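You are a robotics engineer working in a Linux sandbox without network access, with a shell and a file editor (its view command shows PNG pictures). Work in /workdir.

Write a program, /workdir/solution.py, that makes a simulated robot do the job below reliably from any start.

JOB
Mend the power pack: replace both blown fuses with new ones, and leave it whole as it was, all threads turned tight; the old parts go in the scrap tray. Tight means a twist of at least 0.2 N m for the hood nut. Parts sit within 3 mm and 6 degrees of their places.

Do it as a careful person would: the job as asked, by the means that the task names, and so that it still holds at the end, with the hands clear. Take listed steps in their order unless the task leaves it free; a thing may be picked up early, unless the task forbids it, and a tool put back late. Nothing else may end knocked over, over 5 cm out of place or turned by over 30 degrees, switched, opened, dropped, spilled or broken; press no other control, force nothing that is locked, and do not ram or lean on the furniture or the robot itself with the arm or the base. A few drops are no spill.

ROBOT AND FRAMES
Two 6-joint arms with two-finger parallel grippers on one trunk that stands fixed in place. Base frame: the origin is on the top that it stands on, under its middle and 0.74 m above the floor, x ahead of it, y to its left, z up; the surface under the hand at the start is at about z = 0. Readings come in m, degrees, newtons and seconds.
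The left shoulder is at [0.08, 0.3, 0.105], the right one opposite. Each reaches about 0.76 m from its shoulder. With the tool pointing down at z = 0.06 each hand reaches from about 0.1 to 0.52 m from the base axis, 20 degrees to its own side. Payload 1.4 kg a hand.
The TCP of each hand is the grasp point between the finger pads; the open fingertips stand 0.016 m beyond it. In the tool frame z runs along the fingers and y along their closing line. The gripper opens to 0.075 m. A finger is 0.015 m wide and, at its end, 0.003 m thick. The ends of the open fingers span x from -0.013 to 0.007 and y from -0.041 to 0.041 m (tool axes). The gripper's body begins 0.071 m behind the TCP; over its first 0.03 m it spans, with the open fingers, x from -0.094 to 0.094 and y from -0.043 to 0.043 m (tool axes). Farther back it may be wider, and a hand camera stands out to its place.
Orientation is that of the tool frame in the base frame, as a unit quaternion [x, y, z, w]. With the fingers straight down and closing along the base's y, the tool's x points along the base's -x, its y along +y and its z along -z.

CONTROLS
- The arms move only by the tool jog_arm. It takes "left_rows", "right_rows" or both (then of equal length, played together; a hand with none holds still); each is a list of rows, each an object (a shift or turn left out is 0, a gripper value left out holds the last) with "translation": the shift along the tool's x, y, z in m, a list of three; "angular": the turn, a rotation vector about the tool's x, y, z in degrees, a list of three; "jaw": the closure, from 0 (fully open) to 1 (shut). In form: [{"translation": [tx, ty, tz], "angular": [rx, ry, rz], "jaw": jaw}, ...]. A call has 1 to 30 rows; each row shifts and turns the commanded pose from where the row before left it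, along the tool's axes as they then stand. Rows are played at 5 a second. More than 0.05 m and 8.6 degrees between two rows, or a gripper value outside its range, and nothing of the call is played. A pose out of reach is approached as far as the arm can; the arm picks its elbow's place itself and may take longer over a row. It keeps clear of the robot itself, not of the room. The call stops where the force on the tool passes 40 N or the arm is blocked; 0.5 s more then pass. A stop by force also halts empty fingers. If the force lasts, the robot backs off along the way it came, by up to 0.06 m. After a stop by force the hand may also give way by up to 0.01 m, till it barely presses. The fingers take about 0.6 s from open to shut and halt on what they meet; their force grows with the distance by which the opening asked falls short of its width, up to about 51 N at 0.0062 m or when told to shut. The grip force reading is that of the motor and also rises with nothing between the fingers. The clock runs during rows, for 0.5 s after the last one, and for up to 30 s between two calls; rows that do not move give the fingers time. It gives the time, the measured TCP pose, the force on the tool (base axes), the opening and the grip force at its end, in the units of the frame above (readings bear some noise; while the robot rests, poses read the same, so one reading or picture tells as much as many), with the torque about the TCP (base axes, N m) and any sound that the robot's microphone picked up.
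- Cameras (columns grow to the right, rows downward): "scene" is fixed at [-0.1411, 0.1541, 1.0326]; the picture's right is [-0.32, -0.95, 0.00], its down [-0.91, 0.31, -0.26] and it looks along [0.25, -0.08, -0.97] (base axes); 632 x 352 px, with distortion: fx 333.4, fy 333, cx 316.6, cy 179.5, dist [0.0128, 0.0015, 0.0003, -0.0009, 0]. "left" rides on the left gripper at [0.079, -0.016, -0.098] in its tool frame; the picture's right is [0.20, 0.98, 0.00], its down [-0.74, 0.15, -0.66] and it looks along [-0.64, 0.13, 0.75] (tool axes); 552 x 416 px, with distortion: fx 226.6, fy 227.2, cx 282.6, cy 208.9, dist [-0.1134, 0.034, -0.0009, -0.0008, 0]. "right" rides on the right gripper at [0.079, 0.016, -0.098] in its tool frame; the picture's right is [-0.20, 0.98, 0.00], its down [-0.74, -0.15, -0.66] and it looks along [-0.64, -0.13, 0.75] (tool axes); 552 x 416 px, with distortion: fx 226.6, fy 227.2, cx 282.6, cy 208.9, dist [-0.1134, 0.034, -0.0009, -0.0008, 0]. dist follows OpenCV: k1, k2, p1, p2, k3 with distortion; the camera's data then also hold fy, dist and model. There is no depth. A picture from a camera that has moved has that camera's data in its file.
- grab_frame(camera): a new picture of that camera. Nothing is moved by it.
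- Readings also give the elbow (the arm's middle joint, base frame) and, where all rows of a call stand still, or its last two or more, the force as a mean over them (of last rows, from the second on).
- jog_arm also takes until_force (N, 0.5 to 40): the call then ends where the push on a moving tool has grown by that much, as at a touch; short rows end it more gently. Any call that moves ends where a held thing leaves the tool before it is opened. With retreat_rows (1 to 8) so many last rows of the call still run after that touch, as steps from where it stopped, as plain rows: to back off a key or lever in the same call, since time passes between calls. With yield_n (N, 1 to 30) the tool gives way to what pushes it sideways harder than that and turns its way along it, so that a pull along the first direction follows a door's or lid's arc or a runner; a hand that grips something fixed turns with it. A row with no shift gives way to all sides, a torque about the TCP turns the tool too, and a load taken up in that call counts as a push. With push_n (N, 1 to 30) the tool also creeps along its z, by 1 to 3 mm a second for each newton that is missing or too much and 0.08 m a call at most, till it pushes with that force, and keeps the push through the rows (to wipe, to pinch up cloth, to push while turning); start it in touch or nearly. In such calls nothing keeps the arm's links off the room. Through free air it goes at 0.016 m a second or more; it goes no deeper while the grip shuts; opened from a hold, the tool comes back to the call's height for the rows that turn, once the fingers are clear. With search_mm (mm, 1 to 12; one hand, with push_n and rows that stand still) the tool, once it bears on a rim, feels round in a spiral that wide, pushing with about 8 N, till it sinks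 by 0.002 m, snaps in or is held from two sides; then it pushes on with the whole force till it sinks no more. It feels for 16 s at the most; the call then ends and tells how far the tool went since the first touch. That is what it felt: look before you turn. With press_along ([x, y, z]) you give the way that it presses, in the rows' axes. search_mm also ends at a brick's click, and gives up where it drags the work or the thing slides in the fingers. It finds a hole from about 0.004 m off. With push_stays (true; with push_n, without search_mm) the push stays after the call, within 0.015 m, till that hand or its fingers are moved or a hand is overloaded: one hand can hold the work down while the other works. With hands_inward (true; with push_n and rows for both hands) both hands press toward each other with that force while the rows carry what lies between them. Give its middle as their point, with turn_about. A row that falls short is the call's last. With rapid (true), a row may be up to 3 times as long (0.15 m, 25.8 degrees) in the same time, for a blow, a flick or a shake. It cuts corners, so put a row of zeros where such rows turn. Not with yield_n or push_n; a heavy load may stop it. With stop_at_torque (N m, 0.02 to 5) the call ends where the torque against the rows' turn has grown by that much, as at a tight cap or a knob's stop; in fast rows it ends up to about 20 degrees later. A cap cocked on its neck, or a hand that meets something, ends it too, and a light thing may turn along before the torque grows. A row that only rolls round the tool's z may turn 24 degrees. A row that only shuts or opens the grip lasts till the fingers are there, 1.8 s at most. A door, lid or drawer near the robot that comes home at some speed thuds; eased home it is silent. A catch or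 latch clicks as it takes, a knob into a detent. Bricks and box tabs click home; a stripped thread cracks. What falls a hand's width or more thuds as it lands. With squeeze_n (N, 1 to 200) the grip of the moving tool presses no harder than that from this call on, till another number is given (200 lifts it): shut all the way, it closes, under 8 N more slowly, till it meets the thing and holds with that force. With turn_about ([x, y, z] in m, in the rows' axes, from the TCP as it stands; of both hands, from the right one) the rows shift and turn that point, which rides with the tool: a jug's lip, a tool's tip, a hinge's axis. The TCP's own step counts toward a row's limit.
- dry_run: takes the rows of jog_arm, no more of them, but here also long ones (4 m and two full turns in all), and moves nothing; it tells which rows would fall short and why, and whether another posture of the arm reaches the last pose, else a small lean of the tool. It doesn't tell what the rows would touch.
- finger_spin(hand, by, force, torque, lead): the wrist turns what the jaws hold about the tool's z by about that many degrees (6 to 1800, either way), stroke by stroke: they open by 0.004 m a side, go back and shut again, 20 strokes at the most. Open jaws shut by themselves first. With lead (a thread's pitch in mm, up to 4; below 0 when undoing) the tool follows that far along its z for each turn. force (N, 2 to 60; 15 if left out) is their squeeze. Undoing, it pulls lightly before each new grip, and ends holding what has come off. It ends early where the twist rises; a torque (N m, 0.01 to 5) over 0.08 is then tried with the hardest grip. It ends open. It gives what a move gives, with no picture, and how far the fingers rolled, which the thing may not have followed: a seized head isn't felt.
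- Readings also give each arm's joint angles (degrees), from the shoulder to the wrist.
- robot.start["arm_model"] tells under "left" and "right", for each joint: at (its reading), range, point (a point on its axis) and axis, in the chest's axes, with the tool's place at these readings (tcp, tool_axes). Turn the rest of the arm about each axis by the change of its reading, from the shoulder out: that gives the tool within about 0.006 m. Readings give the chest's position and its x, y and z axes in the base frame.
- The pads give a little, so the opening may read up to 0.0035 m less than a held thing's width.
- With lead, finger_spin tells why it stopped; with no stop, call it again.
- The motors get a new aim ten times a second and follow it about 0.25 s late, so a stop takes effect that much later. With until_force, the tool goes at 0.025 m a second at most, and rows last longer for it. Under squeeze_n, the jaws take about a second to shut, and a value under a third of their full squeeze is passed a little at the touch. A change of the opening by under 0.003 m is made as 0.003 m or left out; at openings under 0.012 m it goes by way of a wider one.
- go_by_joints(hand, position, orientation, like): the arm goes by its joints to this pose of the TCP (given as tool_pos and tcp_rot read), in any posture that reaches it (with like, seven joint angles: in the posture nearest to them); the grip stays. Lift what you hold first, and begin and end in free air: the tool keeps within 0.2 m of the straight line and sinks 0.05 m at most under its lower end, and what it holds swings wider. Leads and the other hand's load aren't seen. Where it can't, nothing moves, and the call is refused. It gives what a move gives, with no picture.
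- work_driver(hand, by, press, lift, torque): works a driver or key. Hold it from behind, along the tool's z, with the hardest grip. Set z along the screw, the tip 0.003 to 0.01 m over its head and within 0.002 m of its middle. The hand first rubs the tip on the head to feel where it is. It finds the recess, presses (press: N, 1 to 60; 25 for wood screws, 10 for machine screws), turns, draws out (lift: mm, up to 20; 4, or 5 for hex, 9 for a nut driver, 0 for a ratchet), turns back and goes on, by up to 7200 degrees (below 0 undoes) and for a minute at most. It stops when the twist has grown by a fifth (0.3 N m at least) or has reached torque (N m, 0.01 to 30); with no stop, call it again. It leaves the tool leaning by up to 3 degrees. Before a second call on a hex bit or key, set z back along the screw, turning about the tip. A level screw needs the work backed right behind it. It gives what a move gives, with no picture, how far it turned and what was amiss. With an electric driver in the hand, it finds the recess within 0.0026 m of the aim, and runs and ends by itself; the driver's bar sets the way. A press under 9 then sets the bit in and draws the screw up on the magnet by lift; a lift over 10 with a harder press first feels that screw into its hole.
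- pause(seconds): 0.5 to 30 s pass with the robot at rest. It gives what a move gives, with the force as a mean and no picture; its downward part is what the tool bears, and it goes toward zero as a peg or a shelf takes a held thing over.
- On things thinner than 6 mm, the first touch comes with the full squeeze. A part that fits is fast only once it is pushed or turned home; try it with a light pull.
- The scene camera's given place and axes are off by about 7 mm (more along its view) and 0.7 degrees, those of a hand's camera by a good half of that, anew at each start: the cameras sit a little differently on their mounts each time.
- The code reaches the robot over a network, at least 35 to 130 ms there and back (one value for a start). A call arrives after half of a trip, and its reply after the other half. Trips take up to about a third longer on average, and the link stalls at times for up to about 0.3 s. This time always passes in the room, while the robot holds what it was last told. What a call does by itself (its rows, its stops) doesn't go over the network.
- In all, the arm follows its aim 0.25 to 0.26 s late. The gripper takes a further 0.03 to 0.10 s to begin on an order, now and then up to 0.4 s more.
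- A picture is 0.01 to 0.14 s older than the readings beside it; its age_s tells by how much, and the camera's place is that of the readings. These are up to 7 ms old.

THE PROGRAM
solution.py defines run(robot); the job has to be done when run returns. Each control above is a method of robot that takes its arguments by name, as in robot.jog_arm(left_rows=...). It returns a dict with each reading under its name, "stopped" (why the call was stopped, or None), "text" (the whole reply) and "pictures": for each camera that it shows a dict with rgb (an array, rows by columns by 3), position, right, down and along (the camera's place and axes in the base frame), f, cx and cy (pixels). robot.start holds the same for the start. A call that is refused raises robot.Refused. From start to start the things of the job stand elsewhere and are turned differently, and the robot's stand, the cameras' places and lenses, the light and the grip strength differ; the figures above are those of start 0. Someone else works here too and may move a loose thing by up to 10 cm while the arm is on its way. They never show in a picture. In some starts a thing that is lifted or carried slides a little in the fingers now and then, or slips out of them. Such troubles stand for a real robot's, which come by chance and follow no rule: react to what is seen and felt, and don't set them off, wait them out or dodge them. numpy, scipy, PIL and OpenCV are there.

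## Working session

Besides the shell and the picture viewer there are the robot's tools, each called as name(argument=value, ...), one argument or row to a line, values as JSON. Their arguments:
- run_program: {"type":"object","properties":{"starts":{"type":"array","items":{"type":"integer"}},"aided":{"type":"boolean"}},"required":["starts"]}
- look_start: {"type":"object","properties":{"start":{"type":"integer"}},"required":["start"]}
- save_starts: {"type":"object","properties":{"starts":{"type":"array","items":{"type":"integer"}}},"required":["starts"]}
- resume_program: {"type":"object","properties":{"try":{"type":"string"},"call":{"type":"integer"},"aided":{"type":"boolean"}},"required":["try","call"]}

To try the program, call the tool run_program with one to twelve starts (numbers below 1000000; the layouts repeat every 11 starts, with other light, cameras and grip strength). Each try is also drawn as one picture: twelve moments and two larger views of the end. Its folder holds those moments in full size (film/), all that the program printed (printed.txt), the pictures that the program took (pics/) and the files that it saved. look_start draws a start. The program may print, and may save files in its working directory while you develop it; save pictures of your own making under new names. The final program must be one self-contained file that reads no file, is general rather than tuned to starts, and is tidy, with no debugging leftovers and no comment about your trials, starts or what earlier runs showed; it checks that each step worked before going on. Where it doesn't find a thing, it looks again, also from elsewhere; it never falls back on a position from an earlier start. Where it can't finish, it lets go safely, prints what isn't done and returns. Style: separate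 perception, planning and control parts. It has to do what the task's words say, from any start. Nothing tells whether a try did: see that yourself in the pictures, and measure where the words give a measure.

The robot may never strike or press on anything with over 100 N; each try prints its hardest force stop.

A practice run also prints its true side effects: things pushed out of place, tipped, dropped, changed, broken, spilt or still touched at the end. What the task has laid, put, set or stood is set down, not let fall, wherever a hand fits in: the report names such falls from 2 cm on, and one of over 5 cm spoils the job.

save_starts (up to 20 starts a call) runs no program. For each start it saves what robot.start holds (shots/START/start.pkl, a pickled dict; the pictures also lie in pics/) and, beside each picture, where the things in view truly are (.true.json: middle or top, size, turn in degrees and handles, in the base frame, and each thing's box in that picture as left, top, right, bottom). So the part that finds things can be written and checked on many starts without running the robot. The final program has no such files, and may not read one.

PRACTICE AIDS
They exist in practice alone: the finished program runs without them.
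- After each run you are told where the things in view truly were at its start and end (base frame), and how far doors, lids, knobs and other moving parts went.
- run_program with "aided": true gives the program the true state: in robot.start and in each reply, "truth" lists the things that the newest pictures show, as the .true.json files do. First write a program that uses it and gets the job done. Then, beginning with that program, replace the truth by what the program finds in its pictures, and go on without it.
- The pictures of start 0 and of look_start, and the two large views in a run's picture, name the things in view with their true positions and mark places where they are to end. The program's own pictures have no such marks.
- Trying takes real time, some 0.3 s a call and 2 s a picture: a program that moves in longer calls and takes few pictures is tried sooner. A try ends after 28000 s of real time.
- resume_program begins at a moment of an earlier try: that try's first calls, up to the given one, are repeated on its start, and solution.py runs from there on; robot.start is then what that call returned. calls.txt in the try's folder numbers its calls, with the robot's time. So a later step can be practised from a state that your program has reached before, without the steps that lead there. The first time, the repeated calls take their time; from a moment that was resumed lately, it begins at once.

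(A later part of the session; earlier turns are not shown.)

```bash
cd /workdir/src && wc -l p*.py x_*.py && cat p5_job.py
```

```text
    19 p0_head.py
   256 p1_geometry.py
   672 p2_perception.py
   339 p3_planning.py
   359 p4_control.py
   496 p5_job.py
    33 x_dry.py
    29 x_fuse.py
   104 x_job.py
    27 x_nut.py
    64 x_survey.py
     9 x_t.py
  2407 total
# ======================================================================================
# The job
# ======================================================================================

ATTEMPTS = 8
HOOD_LIFT = 0.063
OBSTRUCTED = 0.0125  # a touch this far above a surface is not the surface
NUT_SEATS = [frame((*stud[:2], NUT_SEATED)) for stud in STUDS]
FUSE_SEATS = [frame(holder) for holder in HOLDERS]


class Job:
    def __init__(self, robot):
        self.robot = robot
        self.arms = [Arm(robot, side) for side in ("left", "right")]
        self.hood = Thing("hood")
        self.nuts, self.blown, self.new = ([Thing(kind), Thing(kind)] for kind in ("nut", "blown fuse", "new fuse"))
        self.world = World(things=[self.hood, *self.nuts, *self.blown, *self.new])
        self.views = []  # of the first look round
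        self.tours = 0

    def steps(self):
        """All that is to be done, as (what, how, with which thing)."""
        def twice(what, how, things):
            return [(what.format(which), how, thing) for which, thing in zip(("first", "second"), things)]

        return [("draw the hands back", self.draw_back),
                ("find the pack", self.find_pack),
                ("find the tray and the new fuses", self.map_table),
                *twice("take the {} nut off", self.remove_nut, self.nuts),
                ("take the hood off", self.open_pack),
                *twice("put the {} blown fuse in the tray", self.scrap_fuse, self.blown),
                *twice("fit the {} new fuse", self.fit_fuse, self.new),
                ("put the hood back", self.fit_hood),
                *twice("screw the {} nut tight", self.fit_nut, self.nuts)]

    def attempt(self, what, how, *things):
        """Does one step, starting it afresh from wherever things are after a trouble. Returns whether it got done."""
        for failures in range(ATTEMPTS):
            try:
                if failures:
                    self.get_clear()
                how(*things)
                return True
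            except (Trouble, self.robot.Refused) as trouble:
                print(f"Trying to {what}: {trouble}.")
        return False

    # ---- moving ----------------------------------------------------------------------

    def arm_of(self, kinematics):
        return next(arm for arm in self.arms if arm.kinematics is kinematics)

    def arm_near(self, pose):
        return min(self.arms, key=lambda arm: apart(pose, frame(arm.kinematics.base)))

    def withdraw(self, arm):
        home = station(arm.kinematics, *HOME)
        if apart(arm.pose, home) > 0.03 and not arm.go(home, self.world):
            raise Trouble(f"the {arm.side} hand finds no way back")

    def try_to_go(self, arm, goal, opening=None, then=()):
        """Takes one hand to a goal, with the other one out of its way. Returns whether there was a way."""
        if goal is None:
            return False
        self.withdraw(next(other for other in self.arms if other is not arm))
        return arm.go(goal, self.world, opening, then)

    def hover(self, arm, tool, height, opening=None):
        """Takes a hand to above a pose on the pack."""
        if not self.try_to_go(arm, within_reach(arm.kinematics, shifted(tool, height * Z)), opening):
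            raise Trouble(f"the {arm.side} hand finds no way to the pack")

    def get_clear(self):
        """Lets go of what is mounted and lifts the hands out of where they were at work."""
        for arm in self.arms:
            arm.stop_pressing()
            if arm.is_shut and arm.held is None:
                arm.release(arm.opening + 0.012)
            rise = min(HOOD_LIFT, LOOKOUT_HEIGHT + 0.017 * (arm.held is self.hood) - arm.pose[2, 3])
            if rise > 0.01:
                arm.move(within_reach(arm.kinematics, shifted(arm.pose, rise * Z)), step=0.008)

    def draw_back(self):
        for arm in self.arms:
            arm.leave_start()

    def finish(self):
        for arm in self.arms:
            if arm.held is not None:
                self.park(arm)
            self.withdraw(arm)

    def let_go(self):
        """Lowers what is still held onto whatever is under it."""
        for arm in self.arms:
            if arm.held is not None:
                arm.press(shifted(arm.pose, (HEIGHT_AT_REST[arm.held.kind] - arm.held.pose[2, 3] - 0.007) * Z), until_force=6)
                arm.stop_pressing()
                arm.release(arm.opening + 0.012)
                arm.back_off(0.05)

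    # ---- looking ---------------------------------------------------------------------

    def find_pack(self):
        """Looks round, finds the pack and measures the joints' offsets on it."""
        shots, sightings = [], []
        aside = (0, 12, -12, 22, -22)[self.tours % 5]
        self.tours += 1
        for arm, (bearing, radius, spin) in itertools.product(self.arms, TOUR):
            if self.try_to_go(arm, station(arm.kinematics, bearing + aside / 2, radius, spin - aside), FULL_OPENING):
                shots.append((arm, arm.read, arm.look()))
        pack = find_pack([view for _, _, view in shots])
        if pack is None:
            raise Trouble("the pack is not in sight")
        self.note_closed_pack(pack)
        self.note_table([view for _, _, view in shots])
        for arm in reversed(self.arms):
            for pose in pack_lookouts(arm.kinematics, pack):
                if self.try_to_go(arm, pose):
                    shots.append((arm, arm.read, arm.look()))
                    hood = find_hood(shots[-1][2], pack, radius=0.05)
                    if hood is not None:
                        sightings.append((arm.kinematics, arm.read, inverse(hood) @ arm.pose))
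            if sum(kinematics is arm.kinematics for kinematics, _, _ in sightings) < 2:
                raise Trouble(f"the {arm.side} camera doesn't make out the hood")
        self.note_closed_pack(calibrate_joints(sightings, pack))
        for arm, read, view in shots:
            view.pose = arm.kinematics.true_pose(read) @ arm.mount
        self.views = [view for _, _, view in shots]

    def note_closed_pack(self, pose):
        """Its front is taken to face the robot till it is open. The hood's x points away from the arm that lifts it."""
        world = self.world
        world.pack = aligned(pose, level((0, 0, 0), -90))
        world.mount(self.hood, inverse(world.pack) @ facing(self.arm_near(pose).kinematics, pose) @ HALF_TURN)
        for nut, seat in zip(self.nuts, NUT_SEATS):
            world.mount(nut, seat)

    def note_table(self, views):
        world = self.world
        world.leaflet = None
        world.table = TableMap([view.behind(world.screens()) for view in views])
        world.leaflet = world.table.find_leaflet()

    def map_table(self):
        world = self.world
        self.note_table(self.views)
        score, rest = max((find_slab(view.behind(world.screens()), woodenness, REST_HALF, REST_BASE, view.eye, 0.2)
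                           for view in self.views), key=lambda found: found[0])
        world.rest = rest if score > 0.72 else None
        if not world.sees_tray(self.views):
            self.search(world.pack, "tray", world.sees_tray)
        for fuse in self.new:
            fuse.pose = world.pack
            if not world.sees(fuse, self.views):
                self.search_for(fuse)

    def search(self, near, what, sees):
        """Looks over the table with both hands' cameras, beginning near a pose, till a view shows what is sought."""
        for kinematics, pose in lookouts([arm.kinematics for arm in self.arms], near):
            arm = self.arm_of(kinematics)
            if self.try_to_go(arm, pose) and sees([arm.look()]):
                return
        raise Trouble(f"the {what} is nowhere to be seen")

    def search_for(self, thing):
        thing.place = None
        self.search(thing.pose, thing.kind, lambda views: self.world.sees(thing, views))

    def look_at_pack(self, arm):
        """A view, and the pack's pose as this arm has it in this posture. The hand stays where it is."""
        world, known, start = self.world, self.world.pack, arm.pose
        for by in (0, 0.015 * Z, 0.02 * (Z + X), 0.02 * (Z - X)):
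            if np.any(by):
                arm.move(within_reach(arm.kinematics, shifted(start, by)))
            view = arm.look()
            pose = world.sight_pack(view)
            if pose is None:
                pose = world.sight_pack(view, far=True)
            if pose is not None:
                break
        else:
            self.get_clear()
            self.search(known, "pack", lambda views: world.sight_pack(views[0], far=True) is not None)
            raise Trouble(f"the {arm.side} camera didn't make out the pack")
        if apart(pose, known) > 0.015:
            raise Trouble("the pack has been moved")
        if np.any(by):
            arm.move(start)
        return view, pose

    def slide_of_held(self, arm, view):
        """Measures where the held thing is in the fingers. Returns by how much that has changed."""
        thing = arm.held
        if thing.kind == "hood":
            pose = find_hood(view, thing.pose, radius=0.015, turns=4)
        else:
            along_pads = np.abs(arm.hold[0, :3].round())
            pose, share = best_fit(view, thing.kind, thing.pose, (*0.003 * along_pads, 0, 0, 0), along_pads)
            pose = pose if share > 0.35 else None
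        if pose is None:
            return np.inf
        slide = np.linalg.norm(pose[:3, 3] - thing.pose[:3, 3])
        arm.carry(thing, inverse(arm.pose) @ pose, arm.is_square)
        return slide

    # ---- picking up and setting down -------------------------------------------------

    def approach(self, thing, arms):
        """Takes a hand to just short of a loose thing, for the best grasp that can be reached: if possible with one
        of these arms, and unlike those that have failed."""
        def cost_of(plan):
            cost, kinematics, grasp = plan
            return cost + 100 * (self.arm_of(kinematics) not in arms) + 8 * thing.tried.count((kinematics, grasp.yaw))

        plans = plan_grasps(self.world, thing, [arm.kinematics for arm in self.arms])
        for _ in range(min(len(plans), 40)):
            plans.sort(key=cost_of)
            _, kinematics, grasp = plans.pop(0)
            thing.tried.append((kinematics, grasp.yaw))
            arm, tool = self.arm_of(kinematics), grasp.tool(thing)
            if self.try_to_go(arm, backed_off(kinematics, tool, 0.05), grasp.opening, then=[tool]):
                return arm, grasp
        thing.place = None
        raise Trouble(f"no hand gets at the {thing.kind}")

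    def close_in(self, arm, grasp, thing, tolerance):
        """Comes down on a thing in stages, looking at each. Returns whether it is still where the grasp was planned."""
        planned = thing.pose
        for distance in (0.025, 0.01, None):
            view = arm.look()
            if not self.world.sees(thing, [view], 0.13) and not self.world.hides(view, thing):
                thing.place = None
                return False
            if np.linalg.norm(thing.pose[:3, 3] - planned[:3, 3]) > tolerance or np.linalg.norm(turn_between(planned, thing.pose)) > 15:
                return False
            if distance is not None:
                arm.reach(grasp.tool(thing) @ frame(-distance * Z))
        return True

    def touch_down(self, arm, grasp, thing):
        """Feels for the surface under a thing. If that is higher or lower than thought, so is the thing on its line of sight."""
        sight = apply(arm.pose, arm.mount[:3, 3]) - thing.pose[:3, 3]
        for _ in range(3):
            rise = arm.touch(grasp.tool(thing)) - grasp.standoff
            thing.pose = shifted(thing.pose, sight * rise / sight[2])
            if abs(rise) < 0.002:
                return
            arm.reach(shifted(grasp.tool(thing), (0.006 + grasp.standoff) * Z))
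        arm.touch(grasp.tool(thing))

    def pick_up(self, thing, arms):
        """Picks up a loose thing, with one of these arms if they can. Returns the arm."""
        for failures in range(ATTEMPTS):
            if thing.place is None:
                self.search_for(thing)
            if thing.place == "pack":
                raise Trouble(f"the {thing.kind} sits on the pack")
            arm, grasp = self.approach(thing, arms)
            if self.close_in(arm, grasp, thing, 0.006 + 0.003 * failures):
                break
            arm.back_off(0.04)
        else:
            raise Trouble(f"the {thing.kind} isn't where it was seen")
        if thing.kind == "hood":
            arm.move(grasp.tool(thing))
        else:
            self.touch_down(arm, grasp, thing)
            if grasp.roll:  # so that the hand sinks as its lower finger slides in
                arm.press(shifted(arm.pose, -(grasp.standoff + 0.002) * Z))
        self.take_hold(arm, grasp, thing)
        thing.tried.clear()
        arm.back_off(0.04)
        return arm

    def take_hold(self, arm, grasp, thing):
        arm.grip(NutWork.SQUEEZE if thing.kind == "nut" else 200)
        check_width(arm, grasp.width, thing.kind)
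        arm.carry(thing, grasp.hold(thing, arm.pose), grasp.is_square(thing.kind))
        self.slide_of_held(arm, arm.look())
        if thing.kind == "new fuse":
            arm.is_square &= ClipWork.suits(arm.hold)

    def set_down(self, arm, places, surface, still_there=lambda: True):
        """Sets the held thing down at the best of these places, unless a last look from above speaks against it."""
        thing, world = arm.held, self.world
        opening = arm.opening + 0.012
        for tool in plan_set_downs(world, arm.kinematics, thing, arm.hold, opening, places)[:30]:
            if self.try_to_go(arm, backed_off(arm.kinematics, tool, 0.05), then=[tool]):
                break
        else:
            raise Trouble(f"there is no place for the {thing.kind}")
        if not still_there():
            return
        arm.move(shifted(tool, 0.012 * Z))
        if arm.touch(tool) > OBSTRUCTED:
            raise Trouble(f"something is in the way of the {thing.kind}")
        arm.press(shifted(arm.pose, 0.002 * Z))  # so that the fingers don't drag the surface along as they open
        arm.release(opening, surface)
        thing.pose = levelled(thing.pose, world.surfaces()[surface][0][2, 3] + HEIGHT_AT_REST[thing.kind])
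        arm.back_off(0.05)
        if not world.sees(thing, [arm.look()], 0.13):
            self.search_for(thing)

    def park(self, arm, taker=None):
        """Sets the held thing down on the table, within reach of the arm that is to take it from there."""
        world, lifter = self.world, self.arm_near(self.world.pack).kinematics
        for_hood = table_places(world, self.hood, lifter, lifter)[:1] if self.hood.place == "pack" else []
        keep_free = [part for _, pose in for_hood for part in boxes_of(Thing("hood", pose))]
        self.set_down(arm, table_places(world, arm.held, arm.kinematics, (taker or arm).kinematics, keep_free), "table")

    def fetch(self, thing, arms, square=True):
        """Gets a loose thing into one of these hands, by way of the table if the first grasp won't do. Returns the arm."""
        for _ in range(ATTEMPTS):
            arm = next((arm for arm in self.arms if arm.held is thing), None) or self.pick_up(thing, arms)
            if arm in arms and (arm.is_square or not square):
                return arm
            self.park(arm, arm if arm in arms else arms[0])
        raise Trouble(f"there is no good grasp of the {thing.kind}")

    def put_aside(self, thing, arm):
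        for _ in range(ATTEMPTS):
            if thing.place == "table":
                return
            self.park(self.fetch(thing, [arm], square=False))
        raise Trouble(f"the {thing.kind} doesn't stay on the table")

    # ---- taking the pack apart -------------------------------------------------------

    def remove_nut(self, nut):
        arm = self.arm_near(self.world.pack @ nut.seat)
        if nut.place == "pack":
            self.get_round_nut(arm, nut).undo()
            arm.back_off(0.02)
        self.put_aside(nut, arm)

    def get_round_nut(self, arm, nut):
        """Brings the open fingers down on both sides of a nut on its stud."""
        yaw = yaw_over_stud(arm.kinematics, self.world.pack, nut.pose)
        self.hover(arm, NutWork(arm, nut, nut.pose[:3, 3]).tool(yaw), 0.025, NutWork.OPENING)
        view, pack = self.look_at_pack(arm)
        pose, share = fit_shape(view, "nut", pack @ inverse(self.world.pack) @ nut.pose, ON_THE_LEVEL)
        if share < 0.4:
            nut.place = None
            raise Trouble("the nut isn't on its stud")
        nut.pose = levelled(pose, nut.pose[2, 3])
        work = NutWork(arm, nut, nut.pose[:3, 3])
        arm.move(work.tool(yaw, 0.002), step=0.008)
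        return work

    def remove_hood(self):
        """Ends with a look at the open pack from where the hood is held over it, and returns that."""
        hood, world = self.hood, self.world
        arm = self.arm_near(world.pack)
        if hood.place == "pack":
            self.hover(arm, HOOD_GRASP.tool(hood), 0.03, HOOD_GRASP.opening)
            hood.pose = self.look_at_pack(arm)[1] @ hood.seat
            arm.reach(HOOD_GRASP.tool(hood), tolerance=0.001)
            self.take_hold(arm, HOOD_GRASP, hood)
            arm.move(shifted(arm.pose, HOOD_LIFT * Z), step=0.007)
            self.slide_of_held(arm, arm.look())
        self.put_aside(hood, arm)
        self.hover(arm, HOOD_GRASP.tool(Thing("hood", world.pack @ hood.seat)), 0.045, FULL_OPENING)
        return self.look_at_pack(arm)

    def open_pack(self):
        """The clips tell which side is the pack's front."""
        view, pack = self.remove_hood()
        if clips_seen(view, pack @ HALF_TURN) > clips_seen(view, pack):
            self.world.turn_pack_round()
        for fuse, seat in zip(self.blown, FUSE_SEATS):
            self.world.mount(fuse, seat)

    def scrap_fuse(self, fuse):
        world = self.world
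        arm = self.arm_near(world.tray)
        if fuse.place == "pack":
            self.pull_fuse(arm, fuse)
        for _ in range(ATTEMPTS):
            if fuse.place == "tray":
                return
            self.fetch(fuse, [arm], square=False)
            self.set_down(arm, tray_places(world, fuse), "tray", lambda: self.tray_unmoved(arm))
        raise Trouble("the blown fuse doesn't get into the tray")

    def pull_fuse(self, arm, fuse):
        self.hover(arm, ClipWork(arm, fuse.pose).tool(), 0.03, ClipWork.OPENING)
        arm.reach(ClipWork(arm, self.look_at_pack(arm)[1] @ fuse.seat).tool(up=0.013))
        ClipWork(arm, self.look_at_pack(arm)[1] @ fuse.seat).pull(fuse)

    def tray_unmoved(self, arm):
        known = self.world.tray
        if not self.world.sees_tray([arm.look()]):
            self.search(known, "tray", self.world.sees_tray)
            return False
        return apart(known, self.world.tray) < 0.008 and np.linalg.norm(turn_between(known, self.world.tray)) < 10

    # ---- putting it together again ---------------------------------------------------

    def fit_fuse(self, fuse):
        world = self.world
        if fuse.place != "pack":
            arm = self.fetch(fuse, self.arms)
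            fuse.seat = min(world.free_seats(FUSE_SEATS, fuse), key=lambda seat: apart(world.pack @ seat, frame(arm.kinematics.base)))
            self.insert_fuse(arm, fuse)
        else:
            arm = self.arm_near(fuse.pose)
            self.hover(arm, ClipWork(arm, fuse.pose).tool(), 0.03, ClipWork.OPENING)
        view, pack = self.look_at_pack(arm)
        if not shows_new_fuse(view, pack @ fuse.seat):
            fuse.place = None
            raise Trouble("the new fuse isn't in its holder")

    def insert_fuse(self, arm, fuse):
        self.hover(arm, ClipWork(arm, self.world.pack @ fuse.seat).ready(), 0.02)
        for _ in range(2):
            view, pack = self.look_at_pack(arm)
            if 0.002 < self.slide_of_held(arm, view) < np.inf:
                arm.is_square = False
                raise Trouble("the fuse has slid in the fingers")
            work = ClipWork(arm, pack @ fuse.seat)
            arm.reach(work.ready())
        arm.is_square = False  # a push that fails twists it in the fingers
        work.push_in()
        arm.release(work.OPENING)
        self.world.mount(fuse, fuse.seat)
        arm.back_off(0.025)

    def fit_hood(self):
        hood = self.hood
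        arm = self.arm_near(self.world.pack)
        seat = self.remove_hood()[1] @ hood.seat
        seat = levelled(seat, seat[2, 3])
        self.fetch(hood, [arm])
        self.hover(arm, seat @ inverse(arm.hold), HOOD_LIFT)
        for radius, angle in [(0, 0)] + [(0.002, angle) for angle in range(0, 360, 60)]:
            for height in (HOOD_LIFT, 0.017)[radius > 0:]:
                if self.slide_of_held(arm, arm.look()) == np.inf:
                    raise Trouble("the hood can't be made out in the fingers")
                tool = shifted(seat, radius * heading(angle)) @ inverse(arm.hold)
                arm.reach(shifted(tool, height * Z))
            arm.press(shifted(tool, -0.004 * Z))
            if arm.pose[2, 3] < tool[2, 3] + 0.003:
                break
        else:
            raise Trouble("the hood doesn't go over the studs")
        arm.stop_pressing()
        arm.release(HOOD_GRASP.opening)
        self.world.mount(hood, hood.seat)
        arm.back_off(0.04)
        seen = self.look_at_pack(arm)[1]
        if seen[2, 3] - seat[2, 3] > 0.003 or tilt_of(seen) > 3:
            raise Trouble("the hood doesn't sit flat")

    def fit_nut(self, nut):
        arm = self.arm_near(self.world.pack @ nut.seat)
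        if nut.place == "pack":
            work = self.get_round_nut(arm, nut)
            work.regrip(work.high, work.SQUEEZE)
        else:
            work = self.set_on_stud(arm, nut)
        if not work.do_up():
            work.undo()
            raise Trouble("the nut jammed short of its seat")
        arm.back_off(0.025)

    def set_on_stud(self, arm, nut):
        world = self.world
        self.fetch(nut, [arm])
        seat = min(world.free_seats(NUT_SEATS, nut), key=lambda seat: apart(seat, nut.seat))
        on_stud = levelled(world.pack @ seat, NUT_FREE)
        tool = level(on_stud[:3, 3], yaw_over_stud(arm.kinematics, world.pack, on_stud) + 180) @ inverse(arm.hold)
        self.hover(arm, tool, 0.03)
        view, pack = self.look_at_pack(arm)
        if self.slide_of_held(arm, view) > 0.0012:
            arm.is_square = False
            raise Trouble("the nut has slid in the fingers")
        stud = levelled(seat, STUD_TOP)
        tip, share = fit_shape(view, "stud", pack @ stud, (0.0015, 0.0015, 0, 0, 0, 0), reaches=(3, 2, 1.5))
        stud = inverse(pack) @ tip if share > 0.4 else stud
        arm.move(shifted(tool, 0.012 * Z), step=0.008)
        tip = self.look_at_pack(arm)[1] @ stud
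        work = NutWork(arm, nut, tip[:3, 3] + (NUT_FREE - STUD_TOP) * Z)
        work.start_thread()
        return work


def run(robot):
    job = Job(robot)
    steps = job.steps()
    while steps and job.attempt(*steps[0]):
        steps.pop(0)
    if not job.attempt("get the hands clear", job.finish):
        job.attempt("let go", job.let_go)
    print("Not done: " + "; ".join(step[0] for step in steps) if steps else "The power pack is mended.")
```

```bash
cd /workdir/src && cat p4_control.py
```

```text
# ======================================================================================
# Control: one arm, moved in true poses
# ======================================================================================

FULL_OPENING = 0.075
MOST_ROWS = 30


class Trouble(Exception):
    """A step has not worked out."""


class Arm:
    """`read` is the tool's pose as the motors tell it, and `aim` the pose that they are told to hold."""

    def __init__(self, robot, side):
        self.robot, self.side = robot, side
        self.kinematics = Kinematics(side)
        self.held = self.hold = None  # the thing in the fingers and its pose in the tool frame
        self.is_square = False  # whether it can be mounted from this hold
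        self.is_shut = False
        self.sounds = []
        self.take(robot.start)
        self.aim = self.read
        picture = robot.start["pictures"][side]
        self.mount = calibrate_mount(picture, self.opening, inverse(self.read) @ stated_camera_pose(picture))
        self.tint = camera_tint(picture, self.opening, self.mount)

    @property
    def pose(self):
        return self.kinematics.true_pose(self.read)

    def take(self, reply):
        self.read = frame(reply[f"{self.side}_tool_pos"], Rotation.from_quat(reply[f"{self.side}_tcp_rot"]).as_matrix())
        self.opening = reply[f"{self.side}_grip_width"]
        self.sounds.append(str(reply.get("heard", "")))
        if self.held is not None:
            self.held.pose = self.pose @ self.hold

    def look(self):
        view = View(self.robot.grab_frame(camera=self.side)["pictures"][self.side], self.pose @ self.mount, self.tint)
        view.block(apply(self.pose, corners) for corners in hand_parts(self.opening))
        return view

    def rows(self, aims):
        steps = (inverse(last) @ aim for last, aim in zip([self.aim] + aims, aims))
        return [{"translation": step[:3, 3].tolist(), "angular": turn_between(np.eye(4), step).tolist()} for step in steps]

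    def play(self, aims, opening=None, **options):
        """Sends the motors through these aims. Returns whether that went to its end."""
        for first in range(0, len(aims), MOST_ROWS):
            part = aims[first:first + MOST_ROWS]
            rows = self.rows(part)
            if opening is not None:
                rows[0]["jaw"], self.is_shut = 1 - opening / FULL_OPENING, opening == 0
            reply = self.robot.jog_arm(**{f"{self.side}_rows": rows}, **options)
            self.take(reply)
            self.aim = self.read if reply["stopped"] else part[-1]
            if self.held is not None and "left the tool" in str(reply["stopped"]):
                lost = self.held
                lost.place = self.held = None
                raise Trouble(f"the {lost.kind} slipped out of the fingers")
            if reply["stopped"]:
                return False
        return True

    def relax(self):
        """With nothing pressing on the tool, the aim can be no farther from it than the joints' friction allows."""
        shift = np.clip(self.aim[:3, 3] - self.read[:3, 3], -0.0015, 0.0015)
        self.aim = turned(shifted(self.read, shift), np.clip(turn_between(self.read, self.aim), -0.3, 0.3))

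    def press(self, goal, step=0.004, turn_step=7.0, **options):
        """Aims along a straight line, whatever is in the way. Returns whether nothing stopped the move."""
        if goal is None:
            raise Trouble(f"the {self.side} hand doesn't reach that far")
        return self.play(straight_line(self.aim, self.kinematics.read_pose(goal), step, turn_step), **options)

    def move(self, goal, step=0.015, **options):
        """Goes along a straight line through free air."""
        if not self.press(goal, step, **options):
            raise Trouble(f"the {self.side} hand met something")
        self.relax()

    def settle(self, goal, tolerance=0.0007):
        """Corrects the aim till the tool has come to the goal."""
        wanted = self.kinematics.read_pose(goal)
        for _ in range(5):
            self.relax()
            shift, rotation = wanted[:3, 3] - self.read[:3, 3], turn_between(self.read, wanted)
            if np.abs(shift * [1, 1, 0.6]).max() < tolerance and np.abs(rotation).max() < 0.5:
                break
            self.play(straight_line(self.aim, turned(shifted(self.aim, 0.8 * shift), 0.7 * rotation), 0.015))
        self.relax()

    def reach(self, goal, tolerance=0.0007):
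        """Goes a short way, slowly and exactly."""
        self.move(goal, step=0.008)
        self.settle(goal, tolerance)

    def follows(self, way):
        """How many of these poses the robot can follow without meeting itself."""
        picked = range(len(way) - 1, -1, -(len(way) // MOST_ROWS + 1))[::-1]
        rows = self.rows([self.kinematics.read_pose(way[index]) for index in picked])
        short = re.search(r"fall short\D*(\d+)", self.robot.dry_run(**{f"{self.side}_rows": rows})["text"])
        return len(way) if short is None else picked[int(short.group(1)) - 1]

    def go(self, goal, world, opening=None, then=()):
        """Travels to the goal clear of all that is known, if there is a way and it can go on from there through `then`."""
        points = hand_points(max(self.opening, opening or 0), self.held, self.hold)
        obstacles = [TABLE] + world.obstacles(without=[self.held])
        for room in (ROOM, ROOM / 2, ROOM / 5):
            for way in itertools.islice(WayFinder(self.kinematics, self.pose, goal, points, obstacles, room).ways(), 5):
                followed = self.follows(way + list(then))
                if followed == len(way) + len(then):
                    if not self.play([self.kinematics.read_pose(pose) for pose in way], opening):
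                        raise Trouble(f"the {self.side} hand was stopped on its way")
                    self.relax()
                    return True
                if followed >= len(way) or np.linalg.norm(way[followed][:3, 3] - goal[:3, 3]) < 0.03:
                    return False
        return False

    def leave_start(self):
        """Swings out to the side before drawing back, since something tall may stand right under the hand."""
        kinematics = self.kinematics
        joints, bearing = kinematics.joints(self.pose), min(-kinematics.sign * kinematics.bearing(self.pose), HOME[0])
        self.release(0.02)
        self.play(joint_line(kinematics, joints, np.array([bearing, *joints[1:]])))
        self.move(station(kinematics, bearing, *HOME[1:]), step=0.02)

    def back_off(self, distance):
        goal = backed_off(self.kinematics, self.pose, distance)
        if goal is not None:
            self.move(goal, step=0.01)

    def touch(self, goal, beyond=0.007):
        """Comes down on what is expected at the goal and stays there lightly. Returns how far above it that is."""
        for _ in range(3):
            pressed = self.press(shifted(goal, -beyond * Z), until_force=6)
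            if pressed or self.pose[2, 3] < goal[2, 3] + 0.002:
                break
        above = self.pose[2, 3] - goal[2, 3]
        self.stop_pressing()
        return above

    def stop_pressing(self):
        if self.aim is not self.read:
            self.play(straight_line(self.aim, self.read, 0.01))

    def grip(self, squeeze=200):
        """Shuts the fingers and returns how wide the thing between them reads."""
        self.play([self.aim], opening=0.0, squeeze_n=squeeze)
        self.relax()
        return self.opening

    def carry(self, thing, hold, square=True):
        self.held, self.hold, self.is_square = thing, hold, square
        thing.place, thing.pose = "hand", self.pose @ hold

    def release(self, opening, place=None):
        """Opens the fingers; what they held is then at this place."""
        if self.held is not None:
            self.held.place, self.held = place, None
        self.play([self.aim], opening=opening)
        self.relax()

    def heard(self, sound):
        """Whether there was such a sound since this was last asked."""
        sounds, self.sounds = self.sounds, []
        return any(sound in text for text in sounds)

    def twist(self):
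        """How far the tool lags behind its aim about the vertical, which grows with the torque."""
        return turn_between(self.read, self.aim)[2]


def check_width(arm, width, what):
    """The pads give a little, so a thing reads somewhat thinner than it is."""
    if not width - 0.004 < arm.opening < width + 0.0015:
        raise Trouble(f"the fingers didn't shut on the {what}")


class NutWork:
    """Turns a nut on its stud, stroke by stroke. The nut's pose follows the thread."""

    OPENING, SQUEEZE, DEPTH = 0.04, 30, 0.012
    TIGHT_LAG = 2.9  # beyond the lag of free turning; the wrist gives about 7 degrees per N m

    def __init__(self, arm, nut, middle):
        self.arm, self.nut = arm, nut
        self.low, self.high = stroke_range(arm.kinematics, middle)
        self.axis, self.height = middle[:2].copy(), middle[2]
        self.hold = frame(self.DEPTH * Z, turn(180 * X))

    @property
    def yaw(self):
        middle = (self.low + self.high) / 2
        return middle + wrapped(yaw_of(self.arm.pose) - 180 - middle)

    def tool(self, yaw, above=0.0):
        return level((*self.axis, self.height + above), yaw + 180) @ inverse(self.hold)

    def swing(self, to, above, **options):
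        yaws = np.linspace(self.yaw, to, 2 + int(abs(to - self.yaw) / 18))[1:]
        return self.arm.play([self.arm.kinematics.read_pose(self.tool(yaw, above)) for yaw in yaws], rapid=True, **options)

    def stroke(self, to, above=0.0, **options):
        """Turns the gripped nut. Returns by how many turns, and whether that went to its end."""
        start = self.yaw
        done = self.swing(to, above, **options)
        turns = (self.yaw - start) / 360
        self.height = np.clip(self.height + turns * THREAD_PITCH, NUT_SEATED, NUT_FREE)
        self.nut.pose = level((*self.axis, self.height))
        return abs(turns), done

    def regrip(self, yaw, squeeze):
        self.arm.release(self.OPENING, "pack")
        self.hold = frame(self.DEPTH * Z, turn(180 * X))
        self.swing(yaw, 0.001)
        self.arm.settle(self.tool(yaw, 0.001), tolerance=0.0012)
        self.arm.grip(squeeze)
        check_width(self.arm, 2 * NUT_RADIUS, "nut")

    def comes_up(self):
        """Pulls lightly at the gripped nut."""
        start = self.arm.pose
        self.arm.press(shifted(start, 0.011 * Z))
        if self.arm.pose[2, 3] - start[2, 3] > 0.0055:
            return True
        self.arm.press(start)
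        return False

    def undo(self):
        """Ends with the nut in the fingers, just over the stud."""
        turned_by = 0.0
        while turned_by < 10:
            self.regrip(self.low, self.SQUEEZE)
            turned_by += self.stroke(self.high, 0.001)[0]
            if self.height > NUT_FREE - 0.001 and self.comes_up():
                return self.arm.carry(self.nut, self.hold)
        raise Trouble("the nut doesn't come off")

    def start_thread(self):
        """Sets the held nut over the stud's tip, feeling around for it if it doesn't drop on at once."""
        arm, yaw, stud = self.arm, self.yaw, self.axis
        self.hold = arm.hold
        rings = [(0, 0)] + [(0.0013, angle) for angle in range(0, 360, 60)] + [(0.0026, angle) for angle in range(0, 360, 30)]
        for radius, angle in rings:
            self.axis = stud + radius * heading(angle)[:2]
            arm.settle(self.tool(yaw, 0.009), tolerance=0.0005)
            arm.press(self.tool(yaw, -0.005), step=0.003)
            if arm.pose[2, 3] < self.tool(yaw, 0.0025)[2, 3]:
                self.axis = (stud + self.axis) / 2
                arm.held, self.nut.place = None, "pack"
                return
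            arm.move(self.tool(yaw, 0.009))
        raise Trouble("the nut doesn't go onto its stud")

    def tighten(self, free_lag):
        """Turns the nut on in small steps with the hardest grip. Returns whether that made it tight."""
        self.regrip(self.yaw + 30 * ((self.high - self.yaw) // 30), 200)
        start, most = self.yaw, 0.0
        for step in range(1, 17):
            self.arm.press(self.tool(start - 4 * step))
            most = max(most, -self.arm.twist() - free_lag)
            if most > self.TIGHT_LAG or step > 8 and most < 0.8:
                break
        return most > 0.75 * self.TIGHT_LAG

    def do_up(self):
        """Runs the gripped nut down and tightens it. Returns whether it got as far as its seat."""
        turned_by, lags = 0.0, []
        while turned_by < 9:
            turns, free = self.stroke(self.low, -0.003 if turned_by < 1.5 else -0.0005, stop_at_torque=0.15)
            turned_by += turns
            lag = -self.arm.twist()
            if free and lag < 1.5 + min(lags, default=lag):
                lags.append(lag)
            elif self.tighten(np.median(lags or [0.6])):
                self.arm.release(self.OPENING)
                return self.height < NUT_SEATED + 1.5 * THREAD_PITCH
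            self.regrip(self.high, self.SQUEEZE)
        raise Trouble("the nut doesn't get tight")


class ClipWork:
    """Takes a fuse out of its clips or puts one in. `along` counts toward the hand's camera."""

    OPENING, DIP, LEAN = 0.02, -0.0012, 9
    HOLD = frame((-0.002, 0, FINGERTIP - FUSE_RADIUS), turn(180 * X))

    def __init__(self, arm, seat):
        self.arm, self.seat = arm, facing(arm.kinematics, seat)

    @classmethod
    def suits(cls, hold):
        """Whether the fingers fit between the clips with the fuse held like this."""
        return abs(hold[0, 3] - cls.HOLD[0, 3]) < 0.0023

    def tool(self, along=0.0, up=0.0, lean=0.0):
        hold = self.HOLD if self.arm.held is None else self.arm.hold
        return self.seat @ frame((along, 0, up), turn(lean * Y)) @ inverse(hold)

    def rise(self):
        """How far the hand is above where it holds a seated fuse."""
        return self.arm.pose[2, 3] - self.tool()[2, 3]

    def pull(self, fuse):
        arm = self.arm
        arm.move(self.tool(), step=0.005)
        arm.settle(self.tool(), tolerance=0.001)
        arm.grip()
        check_width(arm, 2 * FUSE_RADIUS, fuse.kind)
        hold = frame((inverse(arm.pose) @ self.seat)[:3, 3] * [1, 0, 1], turn(180 * X))
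        for up in (0.028, 0.038, 0.048):
            arm.press(within_reach(arm.kinematics, self.tool(up=up)), step=0.005)
            if self.rise() > up - 0.008:
                check_width(arm, 2 * FUSE_RADIUS, fuse.kind)
                arm.relax()
                return arm.carry(fuse, hold)
        arm.press(self.tool())
        raise Trouble("the fuse doesn't come out")

    def ready(self, along=DIP):
        """The pose from which a held fuse goes in."""
        return self.tool(along, 0.014, self.LEAN)

    def find_end_stop(self):
        """Dips the near end onto its clip and slides it against the end stop. Returns the height at which it rides."""
        arm, along = self.arm, self.DIP
        for again in (False, True, True):
            if again:
                arm.move(self.ready((inverse(self.seat) @ arm.held.pose)[0, 3]), step=0.005)
                arm.settle(self.ready(along))
            arm.press(self.tool(along, 0.003, self.LEAN), step=0.003)
            up = self.rise()
            arm.press(self.tool(along, up, self.LEAN))
            arm.press(self.tool(0.009, up - 0.001, self.LEAN), step=0.003)
            reached = (inverse(self.seat) @ arm.held.pose)[0, 3]
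            if reached > 0.0052:  # it has passed over the stop
                along -= 0.002
            elif reached + self.rise() < 0.0075:  # it has caught in front of the clip
                along += 0.002
            else:
                break
        return up

    def push_in(self):
        """Lays the fuse on its clips against the end stop and presses it home."""
        arm = self.arm
        arm.press(self.tool(0.008, self.find_end_stop() - 0.005), step=0.003, turn_step=3)
        arm.heard("snap")
        for depth in (0.022, 0.032):
            arm.press(self.tool(0.004, -depth))
            arm.press(self.tool(0, -0.002), step=0.01)
            if arm.heard("snap") and self.rise() < 0.004 or self.rise() < 0.001:
                return
        arm.move(self.ready(), step=0.005)
        raise Trouble("the fuse doesn't go into its clips")
```

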